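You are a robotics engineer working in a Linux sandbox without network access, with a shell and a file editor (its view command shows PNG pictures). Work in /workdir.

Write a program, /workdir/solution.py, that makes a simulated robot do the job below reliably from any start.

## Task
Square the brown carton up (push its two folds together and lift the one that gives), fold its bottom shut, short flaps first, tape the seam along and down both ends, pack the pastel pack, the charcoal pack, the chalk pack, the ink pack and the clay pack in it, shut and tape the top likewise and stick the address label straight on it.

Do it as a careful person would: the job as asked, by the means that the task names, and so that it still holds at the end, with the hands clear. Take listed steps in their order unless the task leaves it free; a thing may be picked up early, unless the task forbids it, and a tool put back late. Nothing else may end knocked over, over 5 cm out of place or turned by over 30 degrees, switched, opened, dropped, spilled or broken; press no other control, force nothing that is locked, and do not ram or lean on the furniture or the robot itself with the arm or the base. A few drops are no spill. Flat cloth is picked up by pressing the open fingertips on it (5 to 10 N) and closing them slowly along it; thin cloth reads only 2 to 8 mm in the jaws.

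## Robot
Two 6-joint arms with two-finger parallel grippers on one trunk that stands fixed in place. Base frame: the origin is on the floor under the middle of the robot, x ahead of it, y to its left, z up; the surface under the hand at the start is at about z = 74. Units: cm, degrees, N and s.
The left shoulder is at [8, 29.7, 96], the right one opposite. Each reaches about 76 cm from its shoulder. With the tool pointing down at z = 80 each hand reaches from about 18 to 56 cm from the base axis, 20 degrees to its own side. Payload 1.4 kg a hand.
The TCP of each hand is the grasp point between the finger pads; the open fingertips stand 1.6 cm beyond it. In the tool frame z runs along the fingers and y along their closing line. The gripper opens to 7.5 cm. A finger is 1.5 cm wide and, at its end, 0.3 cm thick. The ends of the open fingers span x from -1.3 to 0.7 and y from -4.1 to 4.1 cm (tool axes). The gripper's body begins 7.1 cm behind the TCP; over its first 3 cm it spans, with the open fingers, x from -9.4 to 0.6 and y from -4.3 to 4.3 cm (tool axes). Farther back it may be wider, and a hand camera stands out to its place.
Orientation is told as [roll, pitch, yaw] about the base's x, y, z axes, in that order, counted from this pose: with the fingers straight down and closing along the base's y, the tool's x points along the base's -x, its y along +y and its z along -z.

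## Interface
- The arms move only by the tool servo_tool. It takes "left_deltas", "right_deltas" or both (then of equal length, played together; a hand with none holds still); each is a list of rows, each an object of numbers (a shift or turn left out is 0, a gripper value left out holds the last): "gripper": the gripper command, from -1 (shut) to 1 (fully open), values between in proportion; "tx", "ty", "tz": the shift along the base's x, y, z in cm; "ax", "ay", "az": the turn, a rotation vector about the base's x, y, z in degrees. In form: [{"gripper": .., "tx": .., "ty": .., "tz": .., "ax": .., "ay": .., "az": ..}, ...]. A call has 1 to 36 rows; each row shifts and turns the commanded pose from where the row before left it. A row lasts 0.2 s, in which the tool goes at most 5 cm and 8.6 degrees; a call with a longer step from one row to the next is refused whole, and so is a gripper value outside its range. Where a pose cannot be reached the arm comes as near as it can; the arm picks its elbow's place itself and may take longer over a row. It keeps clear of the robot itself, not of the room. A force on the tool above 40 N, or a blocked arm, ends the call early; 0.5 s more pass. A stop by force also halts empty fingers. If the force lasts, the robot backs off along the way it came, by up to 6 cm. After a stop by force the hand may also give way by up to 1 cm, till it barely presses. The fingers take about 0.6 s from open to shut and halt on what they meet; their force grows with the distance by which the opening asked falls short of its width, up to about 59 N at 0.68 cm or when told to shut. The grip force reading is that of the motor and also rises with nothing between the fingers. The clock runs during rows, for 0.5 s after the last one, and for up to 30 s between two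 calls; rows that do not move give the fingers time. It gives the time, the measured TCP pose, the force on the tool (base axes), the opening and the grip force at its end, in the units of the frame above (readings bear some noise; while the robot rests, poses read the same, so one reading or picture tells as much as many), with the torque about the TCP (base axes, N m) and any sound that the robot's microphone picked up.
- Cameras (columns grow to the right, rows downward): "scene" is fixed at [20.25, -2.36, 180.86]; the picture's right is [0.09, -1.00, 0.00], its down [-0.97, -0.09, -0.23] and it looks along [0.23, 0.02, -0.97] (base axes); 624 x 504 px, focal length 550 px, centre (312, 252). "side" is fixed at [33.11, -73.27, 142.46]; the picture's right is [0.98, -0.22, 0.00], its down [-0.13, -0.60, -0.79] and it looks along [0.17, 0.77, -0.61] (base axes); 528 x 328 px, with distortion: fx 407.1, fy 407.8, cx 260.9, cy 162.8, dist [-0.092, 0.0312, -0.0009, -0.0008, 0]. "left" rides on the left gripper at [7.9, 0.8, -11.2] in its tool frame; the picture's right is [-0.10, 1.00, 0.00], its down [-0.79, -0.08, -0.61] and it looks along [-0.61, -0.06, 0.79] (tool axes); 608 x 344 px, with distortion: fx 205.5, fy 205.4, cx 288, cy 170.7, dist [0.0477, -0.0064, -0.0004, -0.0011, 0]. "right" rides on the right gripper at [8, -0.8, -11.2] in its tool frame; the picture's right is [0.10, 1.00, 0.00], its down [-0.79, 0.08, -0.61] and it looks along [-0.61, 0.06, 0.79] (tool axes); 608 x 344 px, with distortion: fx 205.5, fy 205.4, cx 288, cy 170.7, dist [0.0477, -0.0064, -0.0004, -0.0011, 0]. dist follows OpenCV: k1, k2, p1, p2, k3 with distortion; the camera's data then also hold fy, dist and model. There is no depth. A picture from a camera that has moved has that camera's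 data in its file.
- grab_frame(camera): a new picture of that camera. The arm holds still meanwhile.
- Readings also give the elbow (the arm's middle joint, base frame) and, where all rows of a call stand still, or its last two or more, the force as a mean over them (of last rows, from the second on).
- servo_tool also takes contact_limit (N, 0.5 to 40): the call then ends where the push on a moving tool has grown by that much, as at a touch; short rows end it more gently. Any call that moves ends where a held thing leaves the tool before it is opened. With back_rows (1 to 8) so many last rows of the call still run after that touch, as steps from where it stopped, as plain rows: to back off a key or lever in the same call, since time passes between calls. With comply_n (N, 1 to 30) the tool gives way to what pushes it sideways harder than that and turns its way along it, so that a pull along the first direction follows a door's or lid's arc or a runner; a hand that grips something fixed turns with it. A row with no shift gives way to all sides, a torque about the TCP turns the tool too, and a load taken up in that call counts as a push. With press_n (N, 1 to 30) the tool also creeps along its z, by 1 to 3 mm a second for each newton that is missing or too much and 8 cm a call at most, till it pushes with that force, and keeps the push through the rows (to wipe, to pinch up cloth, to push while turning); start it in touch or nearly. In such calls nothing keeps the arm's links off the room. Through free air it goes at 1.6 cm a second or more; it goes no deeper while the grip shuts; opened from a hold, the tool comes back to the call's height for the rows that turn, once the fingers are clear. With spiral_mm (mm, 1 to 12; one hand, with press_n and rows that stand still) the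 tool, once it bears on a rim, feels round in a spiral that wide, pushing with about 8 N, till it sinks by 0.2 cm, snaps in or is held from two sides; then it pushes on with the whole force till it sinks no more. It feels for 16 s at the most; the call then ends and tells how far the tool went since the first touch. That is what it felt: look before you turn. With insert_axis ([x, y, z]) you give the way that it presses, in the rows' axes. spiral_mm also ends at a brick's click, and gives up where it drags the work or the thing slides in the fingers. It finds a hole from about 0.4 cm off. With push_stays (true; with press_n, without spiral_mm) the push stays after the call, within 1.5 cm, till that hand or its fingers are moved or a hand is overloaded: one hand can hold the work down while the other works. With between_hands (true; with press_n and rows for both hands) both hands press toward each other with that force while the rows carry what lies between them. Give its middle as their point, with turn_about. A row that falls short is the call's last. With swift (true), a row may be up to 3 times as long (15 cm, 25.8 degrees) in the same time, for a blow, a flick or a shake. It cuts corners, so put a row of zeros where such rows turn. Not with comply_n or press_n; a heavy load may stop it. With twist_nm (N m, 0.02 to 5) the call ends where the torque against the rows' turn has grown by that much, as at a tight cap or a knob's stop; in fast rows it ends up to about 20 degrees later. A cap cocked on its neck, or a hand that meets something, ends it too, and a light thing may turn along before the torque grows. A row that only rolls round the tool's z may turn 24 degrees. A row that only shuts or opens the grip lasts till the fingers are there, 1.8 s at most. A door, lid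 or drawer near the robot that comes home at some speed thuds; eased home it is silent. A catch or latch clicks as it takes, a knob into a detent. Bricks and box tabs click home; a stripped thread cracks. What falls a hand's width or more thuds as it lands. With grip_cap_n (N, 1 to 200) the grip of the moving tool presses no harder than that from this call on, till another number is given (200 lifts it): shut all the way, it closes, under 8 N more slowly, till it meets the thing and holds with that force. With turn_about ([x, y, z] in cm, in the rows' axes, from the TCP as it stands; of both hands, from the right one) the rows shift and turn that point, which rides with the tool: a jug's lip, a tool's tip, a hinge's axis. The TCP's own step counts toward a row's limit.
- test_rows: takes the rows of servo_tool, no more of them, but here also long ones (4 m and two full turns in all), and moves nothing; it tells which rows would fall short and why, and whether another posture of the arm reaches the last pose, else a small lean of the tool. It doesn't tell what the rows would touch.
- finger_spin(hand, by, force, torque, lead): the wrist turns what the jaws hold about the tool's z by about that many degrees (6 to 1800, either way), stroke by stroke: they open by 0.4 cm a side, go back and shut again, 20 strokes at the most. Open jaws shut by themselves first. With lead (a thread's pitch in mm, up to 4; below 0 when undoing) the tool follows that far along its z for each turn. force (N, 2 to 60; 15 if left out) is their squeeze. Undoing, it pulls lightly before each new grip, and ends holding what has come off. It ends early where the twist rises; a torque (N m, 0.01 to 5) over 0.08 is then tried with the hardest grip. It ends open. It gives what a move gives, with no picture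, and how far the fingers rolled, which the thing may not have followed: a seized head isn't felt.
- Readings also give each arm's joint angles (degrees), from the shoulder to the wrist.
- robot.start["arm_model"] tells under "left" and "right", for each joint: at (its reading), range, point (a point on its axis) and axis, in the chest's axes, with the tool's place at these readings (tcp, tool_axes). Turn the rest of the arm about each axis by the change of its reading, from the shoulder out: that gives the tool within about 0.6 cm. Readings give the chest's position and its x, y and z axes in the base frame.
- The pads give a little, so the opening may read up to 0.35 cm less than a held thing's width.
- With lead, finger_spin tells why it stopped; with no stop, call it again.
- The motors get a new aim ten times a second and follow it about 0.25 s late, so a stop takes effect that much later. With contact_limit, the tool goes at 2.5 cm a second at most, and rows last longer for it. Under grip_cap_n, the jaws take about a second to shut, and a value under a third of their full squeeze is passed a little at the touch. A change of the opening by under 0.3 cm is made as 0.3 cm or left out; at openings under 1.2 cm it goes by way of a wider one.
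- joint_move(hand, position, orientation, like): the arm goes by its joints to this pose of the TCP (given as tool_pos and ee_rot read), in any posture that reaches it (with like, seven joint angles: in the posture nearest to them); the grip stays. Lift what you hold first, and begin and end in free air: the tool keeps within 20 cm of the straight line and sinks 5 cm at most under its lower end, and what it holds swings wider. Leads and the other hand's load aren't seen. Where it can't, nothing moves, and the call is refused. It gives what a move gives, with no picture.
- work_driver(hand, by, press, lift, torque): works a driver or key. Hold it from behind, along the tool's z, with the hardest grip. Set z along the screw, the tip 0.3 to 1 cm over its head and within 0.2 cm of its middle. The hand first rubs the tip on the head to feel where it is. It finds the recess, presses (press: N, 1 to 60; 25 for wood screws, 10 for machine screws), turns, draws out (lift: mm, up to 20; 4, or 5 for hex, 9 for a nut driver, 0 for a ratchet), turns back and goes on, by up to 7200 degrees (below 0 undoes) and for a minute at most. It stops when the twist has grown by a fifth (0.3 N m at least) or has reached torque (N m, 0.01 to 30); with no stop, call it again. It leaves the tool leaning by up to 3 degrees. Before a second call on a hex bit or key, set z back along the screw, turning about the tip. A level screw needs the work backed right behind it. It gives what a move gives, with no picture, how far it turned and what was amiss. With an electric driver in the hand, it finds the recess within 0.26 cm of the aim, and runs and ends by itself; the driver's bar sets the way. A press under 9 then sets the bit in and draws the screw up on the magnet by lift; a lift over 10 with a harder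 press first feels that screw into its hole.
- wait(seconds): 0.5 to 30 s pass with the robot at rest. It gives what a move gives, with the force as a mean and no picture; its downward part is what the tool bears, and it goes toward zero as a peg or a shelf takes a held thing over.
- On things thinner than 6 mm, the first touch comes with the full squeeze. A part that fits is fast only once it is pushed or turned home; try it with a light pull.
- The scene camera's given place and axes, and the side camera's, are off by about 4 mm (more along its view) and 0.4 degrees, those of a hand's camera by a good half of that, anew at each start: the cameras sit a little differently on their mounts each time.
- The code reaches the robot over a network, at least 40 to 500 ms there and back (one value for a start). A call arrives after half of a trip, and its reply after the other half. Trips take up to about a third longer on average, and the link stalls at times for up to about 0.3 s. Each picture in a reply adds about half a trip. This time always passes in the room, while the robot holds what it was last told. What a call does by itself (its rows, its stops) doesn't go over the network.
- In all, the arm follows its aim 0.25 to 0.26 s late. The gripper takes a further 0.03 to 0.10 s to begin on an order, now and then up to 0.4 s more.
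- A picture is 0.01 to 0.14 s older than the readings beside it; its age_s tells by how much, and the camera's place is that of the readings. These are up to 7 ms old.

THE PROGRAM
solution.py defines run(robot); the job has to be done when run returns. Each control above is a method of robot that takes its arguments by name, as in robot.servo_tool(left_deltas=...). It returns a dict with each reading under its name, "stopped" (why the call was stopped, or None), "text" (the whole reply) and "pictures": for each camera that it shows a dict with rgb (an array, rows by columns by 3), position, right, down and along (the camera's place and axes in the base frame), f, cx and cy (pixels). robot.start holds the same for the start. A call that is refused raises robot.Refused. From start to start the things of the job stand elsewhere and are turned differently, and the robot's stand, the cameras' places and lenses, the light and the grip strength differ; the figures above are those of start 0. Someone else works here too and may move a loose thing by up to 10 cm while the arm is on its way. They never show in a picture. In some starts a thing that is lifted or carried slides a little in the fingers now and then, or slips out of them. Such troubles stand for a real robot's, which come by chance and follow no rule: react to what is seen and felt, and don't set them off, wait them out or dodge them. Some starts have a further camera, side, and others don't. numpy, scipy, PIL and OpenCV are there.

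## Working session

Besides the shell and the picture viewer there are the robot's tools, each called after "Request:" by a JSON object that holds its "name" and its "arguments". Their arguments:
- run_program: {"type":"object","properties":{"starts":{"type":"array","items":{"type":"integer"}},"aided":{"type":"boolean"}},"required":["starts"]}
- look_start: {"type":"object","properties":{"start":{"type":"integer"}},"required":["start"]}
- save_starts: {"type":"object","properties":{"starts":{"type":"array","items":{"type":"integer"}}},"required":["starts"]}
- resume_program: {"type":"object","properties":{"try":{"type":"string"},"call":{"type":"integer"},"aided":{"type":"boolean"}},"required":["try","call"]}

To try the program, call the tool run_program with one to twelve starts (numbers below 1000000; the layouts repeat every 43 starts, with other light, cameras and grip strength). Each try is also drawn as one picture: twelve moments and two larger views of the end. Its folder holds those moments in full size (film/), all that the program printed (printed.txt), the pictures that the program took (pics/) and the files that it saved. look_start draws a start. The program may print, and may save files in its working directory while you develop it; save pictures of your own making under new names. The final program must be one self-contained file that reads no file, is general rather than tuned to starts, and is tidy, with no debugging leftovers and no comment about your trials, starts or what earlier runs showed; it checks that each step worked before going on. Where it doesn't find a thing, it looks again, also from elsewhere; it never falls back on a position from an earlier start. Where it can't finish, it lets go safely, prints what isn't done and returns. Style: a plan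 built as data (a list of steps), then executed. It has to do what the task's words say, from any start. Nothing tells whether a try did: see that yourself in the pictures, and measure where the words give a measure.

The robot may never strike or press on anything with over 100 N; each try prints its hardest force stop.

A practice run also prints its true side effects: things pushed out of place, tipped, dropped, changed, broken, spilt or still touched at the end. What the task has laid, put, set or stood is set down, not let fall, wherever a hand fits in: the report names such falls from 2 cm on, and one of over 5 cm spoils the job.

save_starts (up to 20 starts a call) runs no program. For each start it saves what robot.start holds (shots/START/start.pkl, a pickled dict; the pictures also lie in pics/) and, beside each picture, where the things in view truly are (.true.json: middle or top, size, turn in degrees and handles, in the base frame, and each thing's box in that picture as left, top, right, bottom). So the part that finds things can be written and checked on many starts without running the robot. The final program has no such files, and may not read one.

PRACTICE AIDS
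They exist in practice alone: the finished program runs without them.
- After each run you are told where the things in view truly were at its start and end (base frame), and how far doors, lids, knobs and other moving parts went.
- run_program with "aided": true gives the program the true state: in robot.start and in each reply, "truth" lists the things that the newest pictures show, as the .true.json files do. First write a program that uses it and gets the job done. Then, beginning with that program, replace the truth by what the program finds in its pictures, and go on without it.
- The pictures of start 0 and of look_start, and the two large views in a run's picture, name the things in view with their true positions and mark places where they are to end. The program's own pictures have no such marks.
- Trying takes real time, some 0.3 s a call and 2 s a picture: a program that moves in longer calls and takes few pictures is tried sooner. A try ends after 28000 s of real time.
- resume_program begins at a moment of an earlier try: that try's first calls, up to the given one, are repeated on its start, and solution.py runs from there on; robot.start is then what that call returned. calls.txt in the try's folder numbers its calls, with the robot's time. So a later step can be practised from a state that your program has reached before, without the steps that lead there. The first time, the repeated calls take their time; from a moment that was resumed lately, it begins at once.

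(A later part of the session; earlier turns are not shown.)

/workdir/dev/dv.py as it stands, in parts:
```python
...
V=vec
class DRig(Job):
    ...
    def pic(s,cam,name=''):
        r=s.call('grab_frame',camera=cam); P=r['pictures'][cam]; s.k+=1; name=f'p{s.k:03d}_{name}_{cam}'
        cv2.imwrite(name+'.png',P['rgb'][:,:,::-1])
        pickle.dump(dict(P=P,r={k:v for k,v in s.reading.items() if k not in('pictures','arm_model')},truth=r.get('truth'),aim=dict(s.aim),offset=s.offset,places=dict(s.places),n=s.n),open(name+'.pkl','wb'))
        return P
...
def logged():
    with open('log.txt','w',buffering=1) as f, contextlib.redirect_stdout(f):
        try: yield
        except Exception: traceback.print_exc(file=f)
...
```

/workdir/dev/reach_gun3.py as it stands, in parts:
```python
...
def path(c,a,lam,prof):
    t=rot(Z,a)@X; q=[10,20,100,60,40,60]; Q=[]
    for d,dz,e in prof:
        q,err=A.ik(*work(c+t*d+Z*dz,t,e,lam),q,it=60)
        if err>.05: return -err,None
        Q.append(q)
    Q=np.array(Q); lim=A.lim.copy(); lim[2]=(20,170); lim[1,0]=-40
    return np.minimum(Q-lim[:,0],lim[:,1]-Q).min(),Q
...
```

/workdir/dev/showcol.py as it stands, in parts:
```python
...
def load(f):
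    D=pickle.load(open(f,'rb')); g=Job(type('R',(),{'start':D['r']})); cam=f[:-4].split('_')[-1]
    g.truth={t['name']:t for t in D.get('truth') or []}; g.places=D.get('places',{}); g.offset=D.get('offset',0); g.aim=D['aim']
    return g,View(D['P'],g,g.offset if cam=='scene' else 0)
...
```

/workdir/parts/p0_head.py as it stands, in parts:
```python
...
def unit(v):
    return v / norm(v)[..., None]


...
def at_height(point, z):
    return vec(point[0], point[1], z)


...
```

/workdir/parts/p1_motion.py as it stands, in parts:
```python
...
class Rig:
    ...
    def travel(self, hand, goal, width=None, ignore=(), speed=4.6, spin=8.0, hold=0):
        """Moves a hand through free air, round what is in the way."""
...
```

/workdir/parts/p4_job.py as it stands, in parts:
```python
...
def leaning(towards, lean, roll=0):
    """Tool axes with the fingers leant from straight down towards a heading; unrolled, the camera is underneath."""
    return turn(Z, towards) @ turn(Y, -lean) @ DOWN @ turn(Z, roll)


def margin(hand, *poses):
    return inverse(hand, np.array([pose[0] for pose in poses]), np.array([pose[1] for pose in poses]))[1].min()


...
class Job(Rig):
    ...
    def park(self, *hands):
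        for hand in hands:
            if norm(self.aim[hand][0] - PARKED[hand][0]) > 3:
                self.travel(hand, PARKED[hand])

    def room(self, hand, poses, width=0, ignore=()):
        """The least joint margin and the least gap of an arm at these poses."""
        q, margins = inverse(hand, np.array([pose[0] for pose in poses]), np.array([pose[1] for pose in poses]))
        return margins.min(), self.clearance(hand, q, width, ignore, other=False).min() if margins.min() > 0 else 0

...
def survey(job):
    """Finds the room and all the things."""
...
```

```bash
cd /workdir/runs; for s in 39 0 10; do echo "#### $s"; grep -v "^\[.*seek \(flat\|label\|gun\|pastel\|char\|chalk\|ink\|clay\)" 086_start$s/log.txt | cut -c1-190 | tail -n +8 | awk '/===== 3/{p=1} p' ; done
```

```text
#### 39
===== 3 square the carton up
[33 t70] touch 0.0 11.5 [[30.7 15.2 74.3], [ 37.8 -24.1  73.9]] [-1.2  5.8 13. ] [-0.9 -0.5  6.3] 
[35 t74] height 0.2 
[40 t80] gaps 17 [36.9 37.5 37.5 37.4 36.2] | c [34.1 -3.4 79.9] yaw 99 shear 31 
[47 t92] straddled 0.1 | c [34.  -4.4 75. ] yaw 100 shear 5 
[49 t95] height 0.1 
[56 t105] gaps 23 [36.4 36.1 36.  35.8 35.7 35.6 35.3] | c [34.3 -4.9 80.7] yaw 99 shear 36 
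[58 t107] opening 50 | c [35.  -4.9 83.3] yaw 98 shear 54 
[60 t108] opening 65 | c [37.4 -2.  85.1] yaw 99 shear 70 
[62 t110] opening 80 | c [38.8  2.  86.2] yaw 101 shear 87 
[64 t111] upright 3.0 | c [39.2  0.2 86. ] yaw 101 shear 94 
[70 t140] bent | c [39.6 -6.3 81.8] yaw 100 shear 135 
[73 t145] bent | c [37.4  3.1 85.3] yaw 101 shear 97 
[75 t147] seek tube [ 37.4   4.4 100.1  93.1] err [ 0.1  0.6 -0.9] shear 94 
CHECKPOINT 03 call 75 t 147.2
===== 4 stand it bottom up
[78 t157] seek tube [ 37.4   4.3 100.7  93.1] err [ 0.1  0.6 -0.3] shear 94 
[81 t161] pinched 0.3 | c [37.2  3.6 85.5] yaw 125 shear 94 lb-10
[87 t176] seek carton [ 41.7   0.8 105.6  87.7] err [ 0.2  0.2 -1.4] shear 87 
CHECKPOINT 04 call 87 t 176.4
===== 5 fold the bottom's short flaps
[88 t176] seek carton [ 41.7   0.8 105.5  86.8] err [ 0.2  0.2 -1.5] shear 87 
[90 t179] seek carton [ 41.7   0.8 105.7  87.7] err [ 0.2  0.2 -1.3] shear 87 
[94 t184] hold left 0.3 | c [41.4  1.2 86.6] yaw 108 shear 88 
[98 t192] short right 30 22 5.5 5.5 5.5 0.6 | c [41.5  1.3 86.6] yaw 109 shear 87 lb3 rb19
[100 t193] short right 32 32 5.2 7.2 5.6 0.7 | c [41.6  1.3 86.6] yaw 109 shear 87 lb3 rb29
[102 t194] short right 42 47 5.2 7.9 5.8 0.6 | c [41.6  1.3 86.6] yaw 109 shear 87 lb3 rb46
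[104 t195] short right 57 67 5.2 8.0 5.9 0.1 | c [41.3  1.2 86.6] yaw 108 shear 88 lb3 rb69
[106 t197] short right 77 94 5.1 7.5 6.1 -0.4 | c [41.3  1.2 86.6] yaw 108 shear 88 lb3 rb98
[108 t200] short right 104 128 6.3 6.2 6.3 -1.6 | c [41.3  1.2 86.6] yaw 108 shear 88 lb3 rb130
[110 t202] short right 138 141 5.9 4.1 6.2 -0.3 | c [41.3  1.2 86.6] yaw 108 shear 88 rb141
[112 t203] short right 151 157 5.9 4.4 6.2 0.4 | c [41.3  1.2 86.6] yaw 108 shear 88 rb157
[114 t207] bent | c [41.3  1.2 86.6] yaw 108 shear 88 rb159
[117 t213] seek carton [ 41.1   3.1 107.4  90.4] err [-0.2  1.8 -0.6] shear 88 rb92
[119 t216] seek carton [ 41.1   3.  107.4  90.5] err [-0.2  1.8 -0.6] shear 88 rb92
[123 t221] hold right 0.3 | c [41.4  1.3 86.6] yaw 108 shear 88 rb92
[129 t230] short left 30 30 5.3 5.5 5.1 -0.6 | c [41.8  1.  86.6] yaw 106 shear 87 lb3 rb92
[131 t231] short left 40 37 4.8 6.2 5.3 -0.5 | c [41.8  1.  86.6] yaw 106 shear 87 lb7 rb92
[133 t232] short left 47 43 4.3 7.3 5.6 -0.3 | c [41.8  1.  86.6] yaw 106 shear 87 lb8 rb92
[135 t233] short left 53 53 3.6 8.5 6.0 -0.1 | c [41.9  0.8 86.6] yaw 105 shear 87 lb7 rb92
[137 t235] short left 63 73 2.8 9.2 6.7 -0.1 | c [42.   0.8 86.6] yaw 105 shear 87 lb3 rb92
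[139 t237] short left 83 93 2.5 8.7 7.0 0.4 | c [42.2  0.4 86.6] yaw 104 shear 87 lb13 rb92
[141 t240] short left 103 97 2.5 8.3 7.0 1.1 | c [42.5  0.1 86.6] yaw 103 shear 87 lb19 rb92
[143 t241] short left 107 107 2.4 9.7 7.0 1.1 | c [42.6  0.1 86.6] yaw 103 shear 87 lb21 rb92
[145 t242] short left 117 110 2.3 10.4 7.0 1.0 | c [42.7  0.2 86.6] yaw 103 shear 87 lb25 rb92
[147 t243] short left 120 111 2.3 11.0 7.0 1.0 | c [42.7  0.2 86.6] yaw 103 shear 87 lb26 rb92
[149 t244] short left 121 114 2.2 11.0 7.0 0.9 | c [42.7  0.2 86.6] yaw 103 shear 87 lb28 rb92
[151 t245] short left 124 113 2.2 11.0 7.0 0.9 | c [42.7  0.2 86.6] yaw 103 shear 87 lb28 rb92
[153 t246] short left 123 115 2.2 11.0 7.0 0.9 | c [42.7  0.2 86.6] yaw 103 shear 87 lb29 rb92
[155 t247] short left 125 114 2.2 11.0 7.0 0.9 | c [42.7  0.2 86.6] yaw 103 shear 87 lb29 rb92
[157 t248] short left 124 114 2.2 11.0 7.0 0.9 | c [42.7  0.2 86.6] yaw 103 shear 87 lb29 rb92
[159 t249] short left 124 114 2.2 11.0 7.0 0.9 | c [42.7  0.2 86.6] yaw 103 shear 87 lb29 rb92
[161 t250] short left 124 114 2.2 11.0 7.0 0.9 | c [42.7  0.2 86.6] yaw 103 shear 87 lb29 rb92
[163 t251] short left 124 114 2.2 11.0 7.0 0.9 | c [42.8  0.2 86.6] yaw 103 shear 87 lb29 rb92
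[165 t252] short left 124 114 2.2 11.0 7.0 0.9 | c [42.8  0.2 86.6] yaw 103 shear 87 lb29 rb92
[167 t253] short left 124 116 2.1 11.0 7.0 0.8 | c [42.8  0.2 86.6] yaw 103 shear 87 lb29 rb92
[169 t254] short left 126 113 2.2 11.0 7.0 0.9 | c [42.8  0.2 86.6] yaw 103 shear 87 lb29 rb92
[171 t255] short left 123 117 2.1 11.0 7.0 0.8 | c [42.8  0.2 86.6] yaw 103 shear 87 lb29 rb92
[174 t260] bent | c [42.8  0.2 86.6] yaw 103 shear 87 lb30 rb92
Traceback (most recent call last):
  File "/workdir/dev/dv.py", line 64, in logged
    try: yield
         ^^^^^
  File "solution.py", line 5, in run
    run_plan(DRig(robot),0,22)
    ~~~~~~~~^^^^^^^^^^^^^^^^^^
  File "/workdir/dev/dv.py", line 108, in run_plan
    g.tag='s%02d'%i; print('=====',i,words); step(g,*args); g.save('%02d'%i)
                                             ~~~~^^^^^^^^^
  File "/workdir/parts/p6_flaps.py", line 102, in fold_shorts
    fold_short(job, "left")
    ~~~~~~~~~~^^^^^^^^^^^^^
  File "/workdir/parts/p6_flaps.py", line 93, in fold_short
    raise Failed(f"the {hand} short flap did not bend far enough")
dv.Failed: the left short flap did not bend far enough
#### 0
===== 3 square the carton up
[32 t78] touch -3.0 11.0 [[33.2 13.9 74.4], [ 46.5 -23.9  73.9]] [-2.5  8.9 15.7] [1.6 0.9 6.5] 
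[34 t82] height 0.2 
[39 t89] gaps 17 [37.  37.5 37.5 37.3 36.2] | c [42.2 -3.1 79.8] yaw 108 shear 30 
[46 t103] straddled 0.2 | c [42.4 -4.2 75.1] yaw 109 shear 5 
[48 t108] height 0.1 
[53 t116] gaps 17 [36.6 36.1 35.9 35.8 35.6] | c [42.5 -4.4 80.4] yaw 108 shear 35 
[55 t118] opening 50 | c [42.8 -4.6 82.7] yaw 105 shear 50 
[57 t120] opening 65 | c [42.  -1.9 84.3] yaw 101 shear 63 
[59 t122] opening 80 | c [40.8  1.7 85.7] yaw 96 shear 82 
[61 t124] upright 2.7 | c [41.1 -1.4 85.3] yaw 96 shear 93 
[67 t155] bent | c [42.1 -8.8 81.8] yaw 95 shear 135 
[70 t160] bent | c [41.3  0.8 85.3] yaw 93 shear 96 
[72 t163] seek tube [41.4  1.1 93.1 91.4] err [0.2 0.  0.1] shear 94 
CHECKPOINT 03 call 72 t 163.5
===== 4 stand it bottom up
[75 t174] seek tube [41.4  1.  93.1 91.2] err [ 0.2 -0.1  0.1] shear 94 
[78 t179] pinched 0.2 | c [41.   0.9 85.5] yaw 129 shear 94 lb-10
[84 t196] seek carton [ 41.5  -0.1 105.2  89.4] err [ 0.1  0.3 -0.8] shear 89 
CHECKPOINT 04 call 84 t 196.1
===== 5 fold the bottom's short flaps
[85 t196] seek carton [ 41.5   0.  105.5  90.1] err [ 0.1  0.4 -0.5] shear 89 
[87 t200] seek carton [ 41.5  -0.1 105.1  89. ] err [ 0.1  0.3 -0.9] shear 89 
[91 t207] hold left 0.2 | c [41.3 -0.1 86.6] yaw 106 shear 89 
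[95 t215] short right 30 23 5.3 5.5 5.4 0.7 | c [41.4  0.1 86.7] yaw 107 shear 88 rb22
[97 t217] short right 33 39 5.2 7.0 5.6 0.7 | c [41.4  0.1 86.6] yaw 107 shear 88 rb38
[99 t219] short right 49 55 5.2 7.1 5.8 0.6 | c [41.4  0.1 86.6] yaw 107 shear 89 rb55
[101 t221] short right 65 74 5.3 7.0 5.9 0.3 | c [41.3  0.1 86.6] yaw 106 shear 89 rb74
[103 t224] short right 84 99 5.5 6.7 6.1 -0.5 | c [41.3  0.  86.6] yaw 106 shear 89 rb101
[105 t227] short right 109 128 6.4 5.6 6.2 -1.8 | c [41.3  0.  86.6] yaw 106 shear 89 rb130
[107 t229] short right 138 143 5.9 4.0 6.0 -0.5 | c [41.3  0.  86.6] yaw 106 shear 89 rb146
[109 t231] short right 152 158 5.8 4.2 6.0 0.3 | c [41.3  0.  86.6] yaw 106 shear 89 rb160
[111 t235] bent | c [41.3  0.  86.6] yaw 106 shear 89 rb161
[114 t242] seek carton [ 41.1   1.5 107.5  93.2] err [-0.2  1.5  1.5] shear 89 rb96
[116 t245] seek carton [ 41.1   1.5 106.8  92.3] err [-0.3  1.5  0.8] shear 89 rb96
[120 t252] hold right 0.2 | c [40.9 -0.2 86.7] yaw 104 shear 91 fb3 rb96
[126 t263] short left 30 29 5.1 5.5 5.3 -0.8 | c [41.  -0.6 86.8] yaw 103 shear 87 lb6 rb96
[128 t265] short left 39 36 4.4 6.3 5.5 -0.6 | c [41.  -0.7 86.8] yaw 103 shear 87 lb8 rb96
[130 t266] short left 46 42 4.0 7.4 5.9 -0.2 | c [41.3 -1.  86.8] yaw 102 shear 87 lb8 rb96
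[132 t268] short left 52 50 3.5 8.6 6.5 0.0 | c [41.5 -1.2 86.8] yaw 102 shear 87 lb8 rb96
[134 t270] short left 60 71 2.8 9.5 7.0 0.2 | c [41.6 -1.3 86.8] yaw 102 shear 87 lb8 rb96
[136 t273] short left 81 119 2.6 9.0 7.0 1.4 | c [41.8 -1.6 86.8] yaw 101 shear 87 lb15 rb96
[138 t276] short left 129 134 2.6 5.2 7.0 5.0 | c [41.1 -2.6 86.6] yaw 103 shear 87 lb32 rb96
[140 t278] short left 144 142 2.3 5.2 7.0 4.8 | c [41.  -2.6 86.6] yaw 103 shear 88 lb40 rb96
[142 t280] short left 152 147 2.2 6.2 7.0 4.8 | c [41.  -2.8 86.6] yaw 103 shear 88 lb44 rb96
[144 t281] short left 152 149 2.1 7.6 7.0 4.8 | c [40.9 -2.8 86.6] yaw 103 shear 88 lb44 rb96
[146 t283] short left 152 152 2.0 8.6 7.0 4.8 | c [40.8 -2.8 86.6] yaw 103 shear 88 lb45 rb96
[148 t287] bent | c [40.8 -2.8 86.6] yaw 103 shear 88 lb45 rb96
CHECKPOINT 05 call 151 t 296.2
===== 6 fold the bottom's long flaps
[152 t296] seek carton None 
[155 t306] seek carton None 
[156 t306] seek carton [ 41.2  -0.7 102.3  88.7] 
[159 t320] seek carton None 
[161 t324] long 20 [0.8 1. ] [11. 11.] | c [41.  -1.8 86.6] yaw 106 shear 87 bb4 lb24 rb95
[163 t326] long 9 [2. 2.] [12.6 12.5] | c [41.  -1.8 86.6] yaw 106 shear 87 bb4 lb24 rb95
[165 t327] long 10 [3.1 2.7] [13. 13.] | c [41.  -1.8 86.6] yaw 106 shear 87 bb4 lb24 rb95
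[167 t329] long 11 [3.4 2.9] [13. 13.] | c [41.  -1.8 86.6] yaw 106 shear 87 bb4 lb24 rb95
[169 t331] long 11 [3.5 3. ] [13. 13.] | c [41.  -1.8 86.6] yaw 106 shear 87 bb4 lb24 rb95
[171 t332] long 11 [3.6 3.1] [13. 13.] | c [41.  -1.8 86.6] yaw 106 shear 87 bb4 lb24 rb95
[173 t334] long 11 [3.5 3.2] [13. 13.] | c [41.  -1.8 86.6] yaw 106 shear 87 bb4 lb24 rb95
[175 t336] long 11 [3.7 3.2] [13. 13.] | c [41.  -1.8 86.6] yaw 106 shear 87 bb4 lb24 rb95
[177 t337] long 11 [3.8 3.1] [13. 13.] | c [41.  -1.9 86.6] yaw 106 shear 87 bb4 lb24 rb95
[179 t339] long 11 [3.8 3.1] [13. 13.] | c [41.  -1.9 86.6] yaw 106 shear 87 bb4 lb24 rb95
[181 t341] long 11 [3.8 3.2] [13. 13.] | c [41.  -1.9 86.6] yaw 106 shear 87 bb4 lb24 rb95
[183 t342] long 12 [3.8 3.3] [13. 13.] | c [41.  -1.9 86.6] yaw 106 shear 87 bb4 lb24 rb95
Traceback (most recent call last):
  File "/workdir/dev/dv.py", line 64, in logged
    try: yield
         ^^^^^
  File "solution.py", line 5, in run
    run_plan(DRig(robot),0,22)
    ~~~~~~~~^^^^^^^^^^^^^^^^^^
  File "/workdir/dev/dv.py", line 108, in run_plan
    g.tag='s%02d'%i; print('=====',i,words); step(g,*args); g.save('%02d'%i)
                                             ~~~~^^^^^^^^^
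  File "/workdir/parts/p6_flaps.py", line 150, in fold_longs
    raise Failed("the long flaps jammed on the short ones")
dv.Failed: the long flaps jammed on the short ones
#### 10
===== 3 square the carton up
[34 t77] touch 0.0 10.1 [[51.1 23.5 74.1], [ 50.8 -16.7  74. ]] [-0.8  2.7  4.2] [3.6 1.5 6.7] 
[36 t81] height 0.1 
[41 t88] gaps 17 [36.1 36.2 36.  35.6 34.1] | c [51.   4.6 80.6] yaw 92 shear 36 
[49 t102] straddled -0.0 | c [50.7  3.7 75. ] yaw nan shear 5 
[51 t106] height 0.8 
[53 t109] gaps 8 [35.8 34.7] | c [51.2  3.1 80.6] yaw 92 shear 36 
[55 t112] opening 50 | c [49.8  1.5 82.5] yaw 96 shear 48 
[57 t114] opening 65 | c [46.   1.5 84.5] yaw 101 shear 65 
[59 t116] opening 80 | c [43.   1.5 85.6] yaw 102 shear 78 
[61 t118] upright 0.5 | c [43.7 -0.4 85.8] yaw 99 shear 88 
[67 t147] bent | c [45.  -8.3 82. ] yaw 101 shear 135 
[70 t152] bent | c [42.7  5.1 84.4] yaw 99 shear 115 
[72 t154] seek tube [42.8  2.1 98.6 73.8] err [ 0.4 -5.1 -0.4] shear 103 
CHECKPOINT 03 call 72 t 154.7
===== 4 stand it bottom up
[75 t164] seek tube [41.9  8.6 98.8 90. ] err [-0.2 -0.3 -0.2] shear 94 
[77 t166] seek tube [41.9  8.6 98.9 90. ] err [-0.2 -0.3 -0.1] shear 94 
[80 t170] pinched 0.3 | c [42.   8.8 85.7] yaw 123 shear 93 lb-9
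[86 t186] seek carton [ 42.3  -0.  102.9  87.4] err [-0.3  0.5 -1.1] shear 87 
CHECKPOINT 04 call 86 t 186.9
===== 5 fold the bottom's short flaps
[87 t186] seek carton [ 42.3  -0.  102.9  87.4] err [-0.3  0.5 -1.1] shear 87 
[89 t191] seek carton [ 42.3   0.  102.8  87.1] err [-0.3  0.6 -1.2] shear 87 
[93 t196] hold left 0.2 | c [42.2  0.8 86.6] yaw 104 shear 87 
[97 t204] short right 30 26 6.0 5.5 5.8 0.4 | c [42.2  0.8 86.6] yaw 104 shear 87 rb12
[99 t206] short right 36 33 5.2 6.7 5.7 0.2 | c [42.2  0.8 86.6] yaw 104 shear 87 rb15
[101 t207] short right 43 42 4.7 7.8 5.9 -0.0 | c [42.3  1.  86.6] yaw 104 shear 86 lb3 rb22
[103 t209] short right 52 54 4.9 8.6 6.2 -0.0 | c [42.3  1.  86.6] yaw 104 shear 86 lb3 rb36
[105 t211] short right 64 70 5.4 9.1 6.5 0.0 | c [42.3  1.  86.6] yaw 104 shear 86 bb-3 lb3 rb58
[107 t213] short right 80 75 5.4 9.1 6.6 -0.1 | c [42.3  1.  86.6] yaw 104 shear 86 bb-4 lb3 rb66
[109 t214] short right 85 77 5.4 10.4 6.7 -0.2 | c [42.3  1.  86.6] yaw 104 shear 86 bb-5 lb3 rb70
[111 t216] short right 87 78 5.4 11.0 6.8 -0.3 | c [42.3  1.  86.6] yaw 104 shear 86 bb-5 lb3 rb72
[113 t217] short right 88 79 5.5 11.0 6.9 -0.2 | c [42.3  1.  86.6] yaw 104 shear 86 bb-5 lb3 rb73
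[115 t219] short right 89 81 5.5 11.0 7.0 -0.3 | c [42.3  1.  86.6] yaw 104 shear 86 bb-5 lb3 rb75
[117 t220] short right 91 81 5.5 11.0 7.0 -0.3 | c [42.3  1.  86.6] yaw 104 shear 86 bb-5 lb3 rb76
[119 t221] short right 91 82 5.5 11.0 7.0 -0.3 | c [42.4  1.1 86.6] yaw 104 shear 86 bb-5 lb3 rb76
[121 t223] short right 92 82 5.5 11.0 7.0 -0.3 | c [42.4  1.2 86.6] yaw 104 shear 86 bb-5 lb3 rb77
[123 t224] short right 92 83 5.5 11.0 7.0 -0.3 | c [42.4  1.2 86.6] yaw 104 shear 87 bb-5 lb3 rb78
[125 t225] short right 93 83 5.5 11.0 7.0 -0.3 | c [42.4  1.2 86.6] yaw 104 shear 87 bb-5 lb3 rb78
[127 t226] short right 93 83 5.5 11.0 7.0 -0.3 | c [42.4  1.2 86.6] yaw 104 shear 87 bb-5 lb3 rb79
[129 t228] short right 93 84 5.5 11.0 7.0 -0.3 | c [42.4  1.2 86.6] yaw 104 shear 87 bb-4 lb3 rb79
[131 t229] short right 94 86 5.5 11.0 7.0 -0.4 | c [42.5  1.2 86.6] yaw 104 shear 88 lb3 rb122
[133 t231] short right 96 126 6.7 11.0 7.0 -0.9 | c [42.5  1.2 86.6] yaw 104 shear 87 lb3 rb139
[135 t233] short right 136 140 6.9 8.2 6.7 -0.5 | c [42.5  1.2 86.6] yaw 104 shear 87 rb153
[137 t234] short right 150 149 6.6 8.4 6.4 0.1 | c [42.8  0.2 86.6] yaw 105 shear 84 rb161
[139 t236] short right 152 152 6.4 9.2 6.1 0.2 | c [42.9 -0.  86.6] yaw 106 shear 84 rb163
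[141 t240] bent | c [42.9 -0.1 86.6] yaw 106 shear 84 rb163
[144 t247] seek carton [ 41.9   2.  101.8  87. ] err [-0.5  2.3 -1.2] shear 87 rb107
[146 t250] seek carton [ 41.9   2.  101.8  87.1] err [-0.5  2.3 -1.2] shear 87 rb105
[149 t254] hold right 0.3 | c [41.8 -0.4 86.6] yaw nan shear 91 fb5 rb98
   route left [151] clearance [1.5 2.6 3.8 5.4 6.7 7.9 9.2 8.8 4.9 1.8 0.4]
[155 t264] short left 30 35 5.4 5.5 5.4 -1.1 | c [41.9 -0.5 86.7] yaw nan shear 87 fb5 rb98
[157 t266] short left 45 43 4.6 5.6 5.5 -0.9 | c [42.  -0.5 86.6] yaw nan shear 87 fb5 rb98
[159 t267] short left 53 52 4.0 6.6 5.9 -0.5 | c [42.  -0.6 86.6] yaw nan shear 87 fb5 rb98
[161 t269] short left 62 73 3.3 7.5 6.4 -0.3 | c [42.2 -0.9 86.6] yaw nan shear 87 fb5 rb98
[163 t272] short left 83 97 2.5 6.9 7.0 3.0 | c [42.6 -1.8 86.6] yaw nan shear 87 fb5 rb98
[165 t275] short left 107 84 1.9 5.8 7.0 7.4 | c [41.  -3.2 86.6] yaw nan shear 87 fb8 ft7 rb98
[167 t277] short left 94 100 1.7 9.3 7.0 5.6 | c [40.4 -3.8 86.6] yaw nan shear 87 fb9 ft10 rb98
[169 t279] short left 110 80 1.2 9.4 7.0 6.5 | c [40.  -4.2 86.6] yaw nan shear 87 fb10 ft13 rb98
[171 t281] short left 90 111 1.3 11.0 7.0 4.1 | c [40.  -4.2 86.5] yaw nan shear 87 fb11 ft13 rb98
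[173 t283] short left 121 96 0.3 9.2 7.0 5.9 | c [40.  -4.4 86.5] yaw nan shear 87 fb11 ft13 rb98
[175 t285] short left 106 55 0.7 11.0 7.0 6.3 | c [40.  -4.4 86.5] yaw nan shear 87 fb11 ft13 rb98
[177 t289] short left 65 90 3.6 11.0 7.0 -0.8 | c [40.4 -4.6 86.6] yaw nan shear 87 fb11 ft9 rb98
[179 t293] short left 100 91 1.8 8.7 7.0 5.9 | c [40.1 -4.8 86.6] yaw nan shear 87 fb11 ft11 rb98
[181 t294] short left 101 88 1.7 10.5 7.0 6.0 | c [39.8 -5.  86.6] yaw nan shear 87 fb12 ft12 rb98
[183 t296] short left 98 92 1.6 11.0 7.0 5.7 | c [39.8 -5.  86.6] yaw nan shear 87 fb12 ft13 rb98
[185 t297] short left 102 93 1.5 11.0 7.0 5.6 | c [39.8 -5.  86.6] yaw nan shear 87 fb12 ft13 rb98
[187 t298] short left 103 90 1.4 11.0 7.0 5.7 | c [39.6 -5.2 86.5] yaw nan shear 87 fb12 ft14 rb98
[189 t300] short left 100 89 1.4 11.0 7.0 5.7 | c [39.6 -5.2 86.5] yaw nan shear 87 fb12 ft14 rb98
[191 t301] short left 99 89 1.4 11.0 7.0 5.7 | c [39.6 -5.2 86.5] yaw nan shear 87 fb13 ft14 rb98
[193 t302] short left 99 90 1.4 11.0 7.0 5.7 | c [39.6 -5.2 86.5] yaw nan shear 87 fb13 ft14 rb98
[195 t303] short left 100 90 1.4 11.0 7.0 5.7 | c [39.5 -5.2 86.5] yaw nan shear 87 fb13 ft15 rb98
[197 t305] short left 100 91 1.4 11.0 7.0 5.7 | c [39.4 -5.3 86.5] yaw nan shear 87 fb13 ft15 rb98
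[200 t310] bent | c [39.3 -5.5 86.5] yaw nan shear 87 fb14 ft16 rb98
Traceback (most recent call last):
  File "/workdir/dev/dv.py", line 64, in logged
    try: yield
         ^^^^^
  File "solution.py", line 5, in run
    run_plan(DRig(robot),0,22)
    ~~~~~~~~^^^^^^^^^^^^^^^^^^
  File "/workdir/dev/dv.py", line 108, in run_plan
    g.tag='s%02d'%i; print('=====',i,words); step(g,*args); g.save('%02d'%i)
                                             ~~~~^^^^^^^^^
  File "/workdir/parts/p6_flaps.py", line 102, in fold_shorts
    fold_short(job, "left")
    ~~~~~~~~~~^^^^^^^^^^^^^
  File "/workdir/parts/p6_flaps.py", line 93, in fold_short
    raise Failed(f"the {hand} short flap did not bend far enough")
dv.Failed: the left short flap did not bend far enough
```

```bash
cd /workdir/runs; awk '/===== 3/{p=1} p' 086_start14/log.txt | cut -c1-200 | grep -v "^    \|^  File" | awk '!/short right/' | head -120; ls 086_start39 | head -50
```

```text
===== 3 square the carton up
[27 t58] seek flat [40.7 -1.6 90.4] err [0.2 0.4 0.4]
[30 t65] seek flat [40.8 -1.5 90.4] err [0.3 0.5 0.4]
[32 t70] touch 0.0 11.5 [[41.5 18.4 74.3], [ 41.8 -21.4  73.9]] [-0.2  2.2  5.3] [ 1.3 -0.5  5.9] 
[34 t73] height 0.1 
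[39 t80] gaps 17 [36.5 36.7 36.6 36.5 35.4] | c [40.  -0.5 79.4] yaw 92 shear 28 
[46 t92] straddled 0.1 | c [40.8 -1.6 75.2] yaw 91 shear 7 
[48 t95] height 0.0 
[52 t101] gaps 14 [36.4 35.7 35.5 35.2] | c [40.4 -2.  80.2] yaw 92 shear 34 
[54 t103] opening 50 | c [40.  -2.5 83. ] yaw 93 shear 52 
[56 t105] opening 65 | c [39.4 -0.5 85.2] yaw 96 shear 71 
[58 t106] opening 80 | c [39.2  1.6 86.2] yaw 99 shear 86 
[60 t108] upright 2.2 | c [39.6 -0.1 86.4] yaw 100 shear 94 
[66 t137] bent | c [40.2 -6.4 81.9] yaw 103 shear 135 
[69 t142] bent | c [38.2  2.1 85.2] yaw 103 shear 98 
[71 t144] seek tube [38.8  3.6 98.1 93.8] err [ 0.3  1.2 -0.9] shear 94 
CHECKPOINT 03 call 71 t 144.3
===== 4 stand it bottom up
[74 t154] seek tube [38.8  3.6 98.1 93.6] err [ 0.3  1.2 -0.9] shear 94 
[77 t158] pinched 0.3 | c [38.4  2.4 85.6] yaw 148 shear 93 lb-10
[83 t173] seek carton [ 41.3  -1.1 104.1  87.4] err [ 0.4  0.5 -1.9] shear 88 
CHECKPOINT 04 call 83 t 173.8
===== 5 fold the bottom's short flaps
[84 t173] seek carton [ 41.4  -1.  104.2  87.8] err [ 0.4  0.5 -1.8] shear 88 
[86 t177] seek carton [ 41.3  -1.1 103.8  86.2] err [ 0.3  0.5 -2.2] shear 88 
[89 t181] hold left 0.3 | c [41.2 -1.8 86.6] yaw 106 shear 88 
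[109 t204] bent | c [41.2 -1.8 86.6] yaw 106 shear 88 rb158
[112 t211] seek carton None 
[116 t216] hold right 0.3 | c [41.  -1.8 86.7] yaw 105 shear 90 rb92
[122 t226] short left 30 23 4.7 5.5 4.9 -0.4 | c [41.  -2.2 86.7] yaw 105 shear 87 lb11 rb92
[124 t227] short left 33 27 4.7 7.1 5.3 -0.2 | c [41.1 -2.2 86.7] yaw 104 shear 87 lb14 rb92
[126 t228] short left 37 32 4.8 8.5 5.6 -0.3 | c [41.1 -2.2 86.7] yaw 104 shear 87 lb20 rb92
[128 t229] short left 42 41 5.0 9.9 5.9 -0.3 | c [41.1 -2.2 86.7] yaw 104 shear 87 lb30 rb92
[130 t231] short left 51 49 5.1 10.7 6.1 -0.3 | c [41.1 -2.2 86.7] yaw 104 shear 87 lb40 rb92
[132 t232] short left 59 58 5.1 11.0 6.3 -0.3 | c [41.2 -2.2 86.7] yaw 104 shear 88 lb50 rb92
[134 t234] short left 68 72 5.3 11.0 6.5 -0.4 | c [41.2 -2.2 86.7] yaw 104 shear 88 lb67 rb92
[136 t236] short left 82 97 5.2 11.0 6.7 -0.6 | c [41.2 -2.2 86.7] yaw 104 shear 88 lb101 rb92
[138 t238] short left 107 149 6.1 9.9 6.9 -1.1 | c [41.  -1.4 86.7] yaw 105 shear 92 lb150 rb92
[140 t240] short left 152 165 6.7 5.6 6.8 0.1 | c [41.  -1.3 86.7] yaw 105 shear 92 lb164 rb92
[142 t244] bent | c [41.1 -1.2 86.7] yaw 106 shear 92 lb164 rb92
CHECKPOINT 05 call 145 t 251.5
===== 6 fold the bottom's long flaps
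[146 t251] seek carton [ 41.2  -0.7 106.6  94.5] err [0.2 0.6 1.6] shear 92 lb97 rb92
[149 t258] seek carton [ 41.3  -0.7 106.7  93.8] err [0.3 0.6 1.7] shear 92 lb97 rb92
[151 t261] long 20 [23.7 16.5] [8.3 9.1] | c [41.4 -1.2 86.6] yaw 114 shear 87 bb25 fb15 lb97 rb92
[153 t262] long 28 [34.9 21.5] [ 8.2 10.6] | c [41.4 -1.2 86.6] yaw 115 shear 88 bb31 fb18 lb97 rb92
[155 t264] long 36 [37.8 27.3] [ 8.7 12.4] | c [41.5 -1.  86.6] yaw 115 shear 88 bb33 fb24 lb97 rb92
[157 t265] long 41 [41.5 31.6] [ 9.3 13. ] | c [41.4 -1.  86.6] yaw 115 shear 88 bb34 fb28 lb97 rb92
[159 t266] long 45 [51.1 46. ] [ 9.3 13. ] | c [41.  -1.2 86.6] yaw 116 shear 92 bb39 fb47 lb97 rb92
[161 t268] long 57 [61.  58.4] [ 9.4 13. ] | c [40.1 -2.  86.6] yaw 122 shear 92 bb46 fb77 ft3 lb97 rb92
[163 t269] long 68 [70.1 84.3] [ 9.9 11.7] | c [39.8 -2.2 86.6] yaw 123 shear 92 bb50 fb86 ft4 lb97 rb92
[165 t271] long 85 [79.2 90. ] [11.3 11.9] | c [39.4 -2.5 86.6] yaw 123 shear 92 bb46 fb90 ft8 lb97 rb92
[167 t272] long 90 [87.9 91.4] [12.3 12.4] | c [38.8 -2.9 86.6] yaw 123 shear 92 bb34 bt-9 fb90 lb97 rb92
[170 t279] bent | c [38.6 -3.  86.6] yaw 123 shear 92 bb33 bt-9 fb90 lb97 rb92
CHECKPOINT 06 call 171 t 283.5
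===== 7 turn the bottom to the gun
[172 t283] seek carton [ 37.7  -3.9 133.3  87.5] err [ 0.3  0.5 -1.7] shear 88 bb25 fb53 lb97 rb92
[175 t290] seek carton [ 37.6  -3.8 134.1  88.1] err [ 0.2  0.6 -0.9] shear 88 fb53 lb97 rb92
[182 t301] seek carton [ 40.4  -0.3 147.   88.1] err [ 0.2  0.6 -2. ] shear 87 bb25 fb53 lb97 rb92
CHECKPOINT 07 call 182 t 301.8
===== 8 tape the bottom
[183 t301] seek gun None 
[186 t310] seek gun [ 25.7 -41.6  33.3] err [-0.   0.7  0.3]
[188 t315] seek gun [ 25.  -43.2  31.9] err [-0.7 -0.9 -1.1]
[195 t324] gun taken 2.2 | c None yaw 149 shear 87 bb25 fb53 lb97
[197 t326] seek carton [ 40.5  -0.3 146.5  87.3] 
[199 t330] seek carton None 
[207 t339] seam -0.8 | c [40.7  1.4 86.6] yaw 142 shear 87 bb24 fb90 lb97 rb92
[208 t339] seek carton [ 40.8   1.7 139.9  88.3] err [ 0.1  0.4 -2.1] shear 87 bb24 fb90 lb97 rb92
[211 t348] roller [-17.   -2.5  70. ] [-16.2  -3.6  -1.5] | true [-16.7  -5.7  -3.5  71.5] F [-3.4 -0.9 -5.7]
[213 t353] roller [-12.6  -5.1  70.    7. ] [-11.5  -6.5  -0.1] | true [-12.9  -8.6  -2.5  71.6] F [ 7.2 -3.6 -2.5]
[215 t355] roller [-11.5  -4.5  70.    5.    3. ] [-11.2  -4.4   1.1] | true [-12.7  -6.7  -1.3  69.7] F [ 4.5 -3.4 -5.1]
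[217 t356] roller [-11.5  -3.3  70.    5.    3. ] [-11.2  -3.8   1. ] | true [-12.7  -6.1  -1.4  69.3] F [ 3.7 -2.7 -5.9]
[219 t357] roller [-11.5  -2.1  70.    5.    3. ] [-11.   -2.8   0.6] | true [-12.2  -5.1  -1.6  69.9] F [ 3.4 -3.4 -6.3]
[221 t359] roller [-11.5  -0.9  70.    5.    3. ] [-10.8  -1.7   0.3] | true [-12.   -4.   -1.8  69.9] F [ 2.2 -2.7 -7. ]
[223 t360] roller [-11.5   0.3  70.    3.5   3. ] [-10.9  -0.2   0.3] | true [-12.   -2.5  -1.8  69.9] F [ 2.3 -1.7 -5.8]
[225 t361] roller [-11.5   1.5  70.    3.5   3. ] [-10.9   1.    0.2] | true [-12.   -1.2  -1.9  69.6] F [ 1.6 -2.7 -7. ]
[227 t363] roller [-11.5   2.7  70.    3.5   3. ] [-10.3   2.8   0.6] | true [-11.2   0.7  -1.   70.1] F [ 0.3 -0.4 -4.6]
[229 t366] roller [-9.3  1.2 68.   0.  -5. ] [-8.8  3.   0.3] | true [-9.9  1.1 -1.1 66.5] F [1.4 0.9 6.2]
[231 t367] roller [-7.5  1.2 66.   0.5 -5. ] [-8.   3.   0.2] | true [-9.6  1.1 -1.3 62.7] F [3.2 1.7 5.9]
[233 t369] roller [-5.8  1.2 66.   0.5 -5. ] [-6.6  2.9  0.1] | true [-8.2  1.1 -1.4 62. ] F [3.8 1.3 5.1]
[235 t370] roller [-4.   1.2 66.   0.5 -5. ] [-5.1  2.9  0. ] | true [-6.8  1.1 -1.6 61.4] F [2.4 1.3 5. ]
[239 t378] roller [-1.   1.2 62.   0.5 -5. ] [-1.3  2.8 -0.5] | true [-3.1  1.  -1.9 58.9] F [2.1 0.8 5. ]
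[241 t381] roller [ 2.5  1.2 55.   0.5 -5. ] [ 2.1  2.5 -1.1] | true [-0.2  1.1 -2.3 51.2] F [ 0.1 -1.5  4. ]
[243 t383] roller [ 6.   1.2 48.   0.5 -5. ] [ 4.9  2.1 -1.5] | true [ 2.5  1.  -2.5 42.4] F [ 1.1 -1.7  2.3]
[248 t394] roller [ 7.   1.2 38.   0.  -5. ] [ 5.7  1.5 -1.3] | true [ 3.2  1.  -1.8 31.4] F [ 0.8 -3.5  2.2]
[250 t396] roller [ 7.8  1.2 38.   0.  -5. ] [ 6.1  1.5 -0.7] | true [ 3.5  1.  -1.3 30.9] F [-0.1 -4.8  0.5]
[252 t397] roller [ 8.6  1.2 38.   0.  -5. ] [ 7.2  1.5 -0. ] | true [ 4.7  0.8 -0.5 31.6] F [ 0.6 -3.7  0.1]
[254 t398] roller [ 9.4  1.2 38.   0.  -5. ] [ 7.5  1.5 -0.3] | true [ 4.8  0.9 -0.7 31.4] F [ 1.  -8.1  0.6]
[256 t399] roller [10.2  1.2 38.   0.  -5. ] [ 8.   1.5 -0.8] | true [ 5.4  1.  -1.2 30.9] F [  1.1 -10.   -0.3]
[258 t401] roller [11.   1.2 38.   0.  -5. ] [ 8.8  1.5 -0.7] | true [ 6.2  1.  -1.  30.9] F [ -1.8 -11.    0.5]
[260 t402] roller [11.8  1.2 38.   0.  -5. ] [ 9.2  1.5 -0.8] | true [ 6.6  1.1 -1.4 30.8] F [ -2.  -14.8  -0.6]
   !! [261] ['right hand out of reach, approached as far as the arm can: row 1 (row 1: the arm would meet the other arm; short by 0.5 cm and 0.0 degrees)']
Traceback (most recent call last):
dv.Failed: the move was stopped: out of reach
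calls.txt
ck_00.pkl
ck_01.pkl
ck_02.pkl
ck_03.pkl
ck_04.pkl
film
film.png
log.txt
p001_s00_scene.pkl
p001_s00_scene.png
p002_s00_scene.pkl
p002_s00_scene.png
p003_s02_scene.pkl
p003_s02_scene.png
p004_s02_right.pkl
p004_s02_right.png
p005_s03_scene.pkl
p005_s03_scene.png
p006_s03_scene.pkl
p006_s03_scene.png
p007_s03_scene.pkl
p007_s03_scene.png
p008_s04_scene.pkl
p008_s04_scene.png
p009_s04_scene.pkl
p009_s04_scene.png
p010_s05_scene.pkl
p010_s05_scene.png
p011_s05_scene.pkl
p011_s05_scene.png
p012_s05_scene.pkl
p012_s05_scene.png
p013_s05_scene.pkl
p013_s05_scene.png
pics
printed.txt
solution.py
```

```bash
cd /workdir; ls shots/10 shots/10/pics; python - <<'E'
import json
t=json.load(open('shots/10/pics/000_left.true.json'))
t=t if isinstance(t,list) else t.get('things',t)
for x in t: print(x)
print(json.load(open('shots/10/pics/000_left.json')))
E
ls dev
```

```text
shots/10:
pics
start.pkl

shots/10/pics:
000_left.json
000_left.png
000_left.true.json
000_right.json
000_right.png
000_right.true.json
000_scene.json
000_scene.png
000_scene.true.json
000_side.json
000_side.png
000_side.true.json
{'name': 'pastel pack', 'centre': [45.5, 27.9, 75.2], 'size': [5.6, 8.5, 2.4], 'yaw': -41.0, 'tilt': 0, 'foot_top_z': [74.0, 76.4], 'box': [317, 130, 369, 171]}
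{'name': 'brown carton inside', 'top': [46.0, 10.5, 81.8], 'size': [20.8, 13.8], 'yaw': -90.0}
{'name': 'charcoal pack', 'centre': [39.3, 36.5, 75.1], 'size': [4.0, 10.0, 2.2], 'yaw': 92.0, 'tilt': 0, 'foot_top_z': [74.0, 76.2], 'box': [374, 86, 409, 145]}
{'name': 'chalk pack', 'centre': [70.9, 8.3, 75.4], 'size': [5.2, 8.2, 2.8], 'yaw': -44.0, 'tilt': 0, 'foot_top_z': [74.0, 76.8], 'box': [256, 222, 290, 248]}
{'name': 'ink pack', 'centre': [67.8, 23.8, 76.0], 'size': [4.2, 6.2, 4.0], 'yaw': 157.0, 'tilt': 0, 'foot_top_z': [74.0, 78.0], 'box': [313, 212, 342, 237]}
{'name': 'clay pack', 'centre': [72.0, 36.3, 75.2], 'size': [4.5, 7.0, 2.4], 'yaw': 91.0, 'tilt': 0, 'foot_top_z': [74.0, 76.4]}
{'name': 'address label', 'centre': [74.5, -16.0, 81.5], 'size': [7.6, 11.4, 0.0], 'yaw': -90.0, 'tilt': 0, 'foot_top_z': [81.4, 81.6]}
{'name': 'brown carton back bottom flap', 'centre': [41.6, -4.5, 75.1], 'handles': [[38.6, -8.0, 75.1]], 'moves': 'turns', 'axis': [0.0, -1.0, 0.0], 'pivot': [45.4, -4.5, 75.1], 'now': 0.0, 'shut_open': [90.0, 0.0], 'box': [125, 133, 242, 178]}
{'name': 'brown carton right bottom flap', 'centre': [42.0, -8.0, 74.4], 'handles': [[39.0, -5.6, 74.4]], 'moves': 'turns', 'axis': [0.0, 1.0, -0.03], 'pivot': [45.8, -8.0, 74.4], 'now': -0.0, 'shut_open': [90.0, 0.0]}
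{'name': 'brown carton back wall', 'centre': [50.5, -4.5, 75.1], 'moves': 'turns', 'axis': [-1.0, 0.0, 0.0], 'pivot': [50.5, -15.5, 74.9], 'now': 178.0, 'shut_open': [90.0, 0.0], 'box': [145, 164, 255, 207]}
{'name': 'brown carton right wall', 'centre': [50.5, -8.0, 74.4], 'moves': 'turns', 'axis': [-1.0, 0.0, 0.0], 'pivot': [50.5, -0.5, 74.3], 'now': 2.0, 'shut_open': [90.0, 0.0]}
{'name': 'brown carton front bottom flap', 'centre': [41.6, 10.5, 74.2], 'handles': [[38.6, 14.1, 74.2]], 'moves': 'turns', 'axis': [0.0, 1.0, 0.0], 'pivot': [45.4, 10.5, 74.2], 'now': 0.0, 'shut_open': [90.0, 0.0], 'box': [200, 120, 307, 164]}
{'name': 'brown carton left bottom flap', 'centre': [42.0, 14.0, 74.8], 'handles': [[39.0, 11.6, 74.9]], 'moves': 'turns', 'axis': [0.0, -1.0, 0.03], 'pivot': [45.8, 14.0, 74.8], 'now': 0.0, 'shut_open': [90.0, 0.0], 'box': [234, 123, 310, 167]}
{'name': 'red tape gun', 'centre': [52.4, -24.6, 76.9], 'size': [30.7, 12.5, 5.8], 'yaw': 2.0, 'tilt': 0, 'foot_top_z': [74.0, 79.8], 'handles': [[43.1, -26.6, 76.9]], 'box': [44, 155, 162, 259]}
{'name': 'brown carton right top flap', 'centre': [59.0, -8.0, 74.4], 'handles': [[62.0, -8.0, 74.4]], 'moves': 'turns', 'axis': [0.0, -1.0, 0.03], 'pivot': [55.2, -8.0, 74.4], 'now': -0.0, 'shut_open': [90.0, 0.0]}
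{'name': 'brown carton back top flap', 'centre': [59.4, -4.5, 75.1], 'handles': [[62.4, -4.5, 75.1]], 'moves': 'turns', 'axis': [0.0, 1.0, 0.0], 'pivot': [55.6, -4.5, 75.1], 'now': 0.0, 'shut_open': [90.0, 0.0], 'box': [237, 199, 260, 221]}
{'position': [20.07, 19.11, 111.9], 'right': [0.1021, 0.9948, 0.0084], 'down': [0.7806, -0.0853, 0.6192], 'along': [0.6166, -0.0567, -0.7852], 'f': 205.5, 'cx': 288.0, 'cy': 170.7, 'fy': 205.4, 'dist': [0.0477, -0.0064, -0.0004, -0.0011, 0], 'model': 'radial', 'age_s': 0.099}
__pycache__
avg_gun.py
cam.py
chk1.py
colstat.py
dv.py
ed.py
found.pkl
kin.py
lay.py
layouts.pkl
mklay.py
mock.py
mock2.py
reach_anchor.py
reach_anchor2.py
reach_gun.py
reach_gun2.py
reach_gun3.py
reach_gun4.py
reach_gun5.py
reach_label.py
reach_p6.py
reach_p7.py
reach_pack.py
reach_pinch.py
reach_sq.py
reach_t1.py
reach_v2.py
reach_v2b.py
rig.py
room.py
s_c.py
s_d.py
s_e.py
s_f.py
s_g.py
s_h.py
s_i.py
scanw.py
showcol.py
stage_a.py
stage_a2.py
stage_b.py
stage_b2.py
stage_b3.py
stage_c.py
t_find.py
t_grasp.py
t_mat.py
t_mock1.py
t_park.py
t_room.py
tmp.py
tops.py
```

```bash
cd /workdir; cat mont.py; python mont.py v/m.png 2 0.8 shots/10/pics/000_left.png shots/10/pics/000_right.png runs/086_start10/p001_s00_scene.png runs/086_start10/p002_s00_scene.png
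```

```text
import sys,cv2,numpy as np,glob,os
# usage: mont.py out cols scale files...
out,cols,sc=sys.argv[1],int(sys.argv[2]),float(sys.argv[3])
ims=[]
for f in sys.argv[4:]:
    crop=None
    if '@' in f: f,c=f.split('@'); crop=list(map(int,c.split(',')))
    f=sorted(glob.glob(f))[0]; a=cv2.imread(f)
    if crop: a=a[crop[1]:crop[3],crop[0]:crop[2]]
    a=cv2.resize(a,None,fx=sc,fy=sc,interpolation=cv2.INTER_CUBIC if sc>1 else cv2.INTER_AREA)
    cv2.putText(a,os.path.basename(f)[:-4],(3,14),0,0.45,(0,255,255),1)
    ims.append(a)
H=max(a.shape[0] for a in ims);W=max(a.shape[1] for a in ims)
rows=(len(ims)+cols-1)//cols
M=np.zeros((rows*H,cols*W,3),np.uint8)
for i,a in enumerate(ims): M[i//cols*H:i//cols*H+a.shape[0],i%cols*W:i%cols*W+a.shape[1]]=a
cv2.imwrite(out,M)
```

View /workdir/v/m.png

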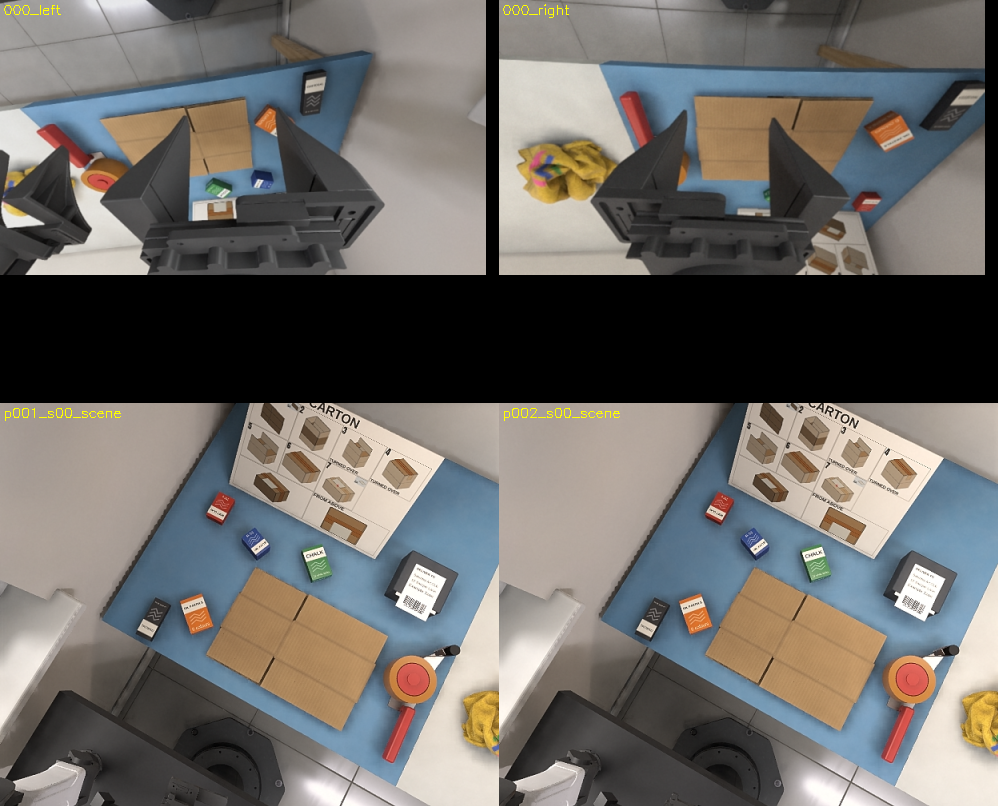

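```bash
cd /workdir
cat > solution.py <<'E'
import sys; sys.path.insert(0,'/workdir/dev')
from dv import *
def run(robot):
    with logged():
        g=DRig(robot); g.tag='s'; survey(g); rng=np.random.default_rng(1); g.tag='cal'
        for hand,side in SIDE.items():
            n=0
            while n<22:
                p=V(rng.uniform(25,48),side*rng.uniform(-8,25),rng.uniform(84,99))
                R=leaning(rng.uniform(-180,180),rng.uniform(0,70),rng.uniform(-180,180)); pose=(p,R)
                if margin(hand,pose)<8 or g.room(hand,[pose],7.5)[1]<3: continue
                cam=p+R@V(8,0,-11.2); al=R@V(-.61,0,.79); d=unit(at_height(g.places['flat'],74)+V(5,8,0)-cam)
                if d@al<0.8: continue
                try: g.travel(hand,pose,width=7.5,hold=4)
                except Failed as e: print(e); continue
                g.pic(hand,'cal'); n+=1
            g.park(hand)
E
```

```text
(no output)
```

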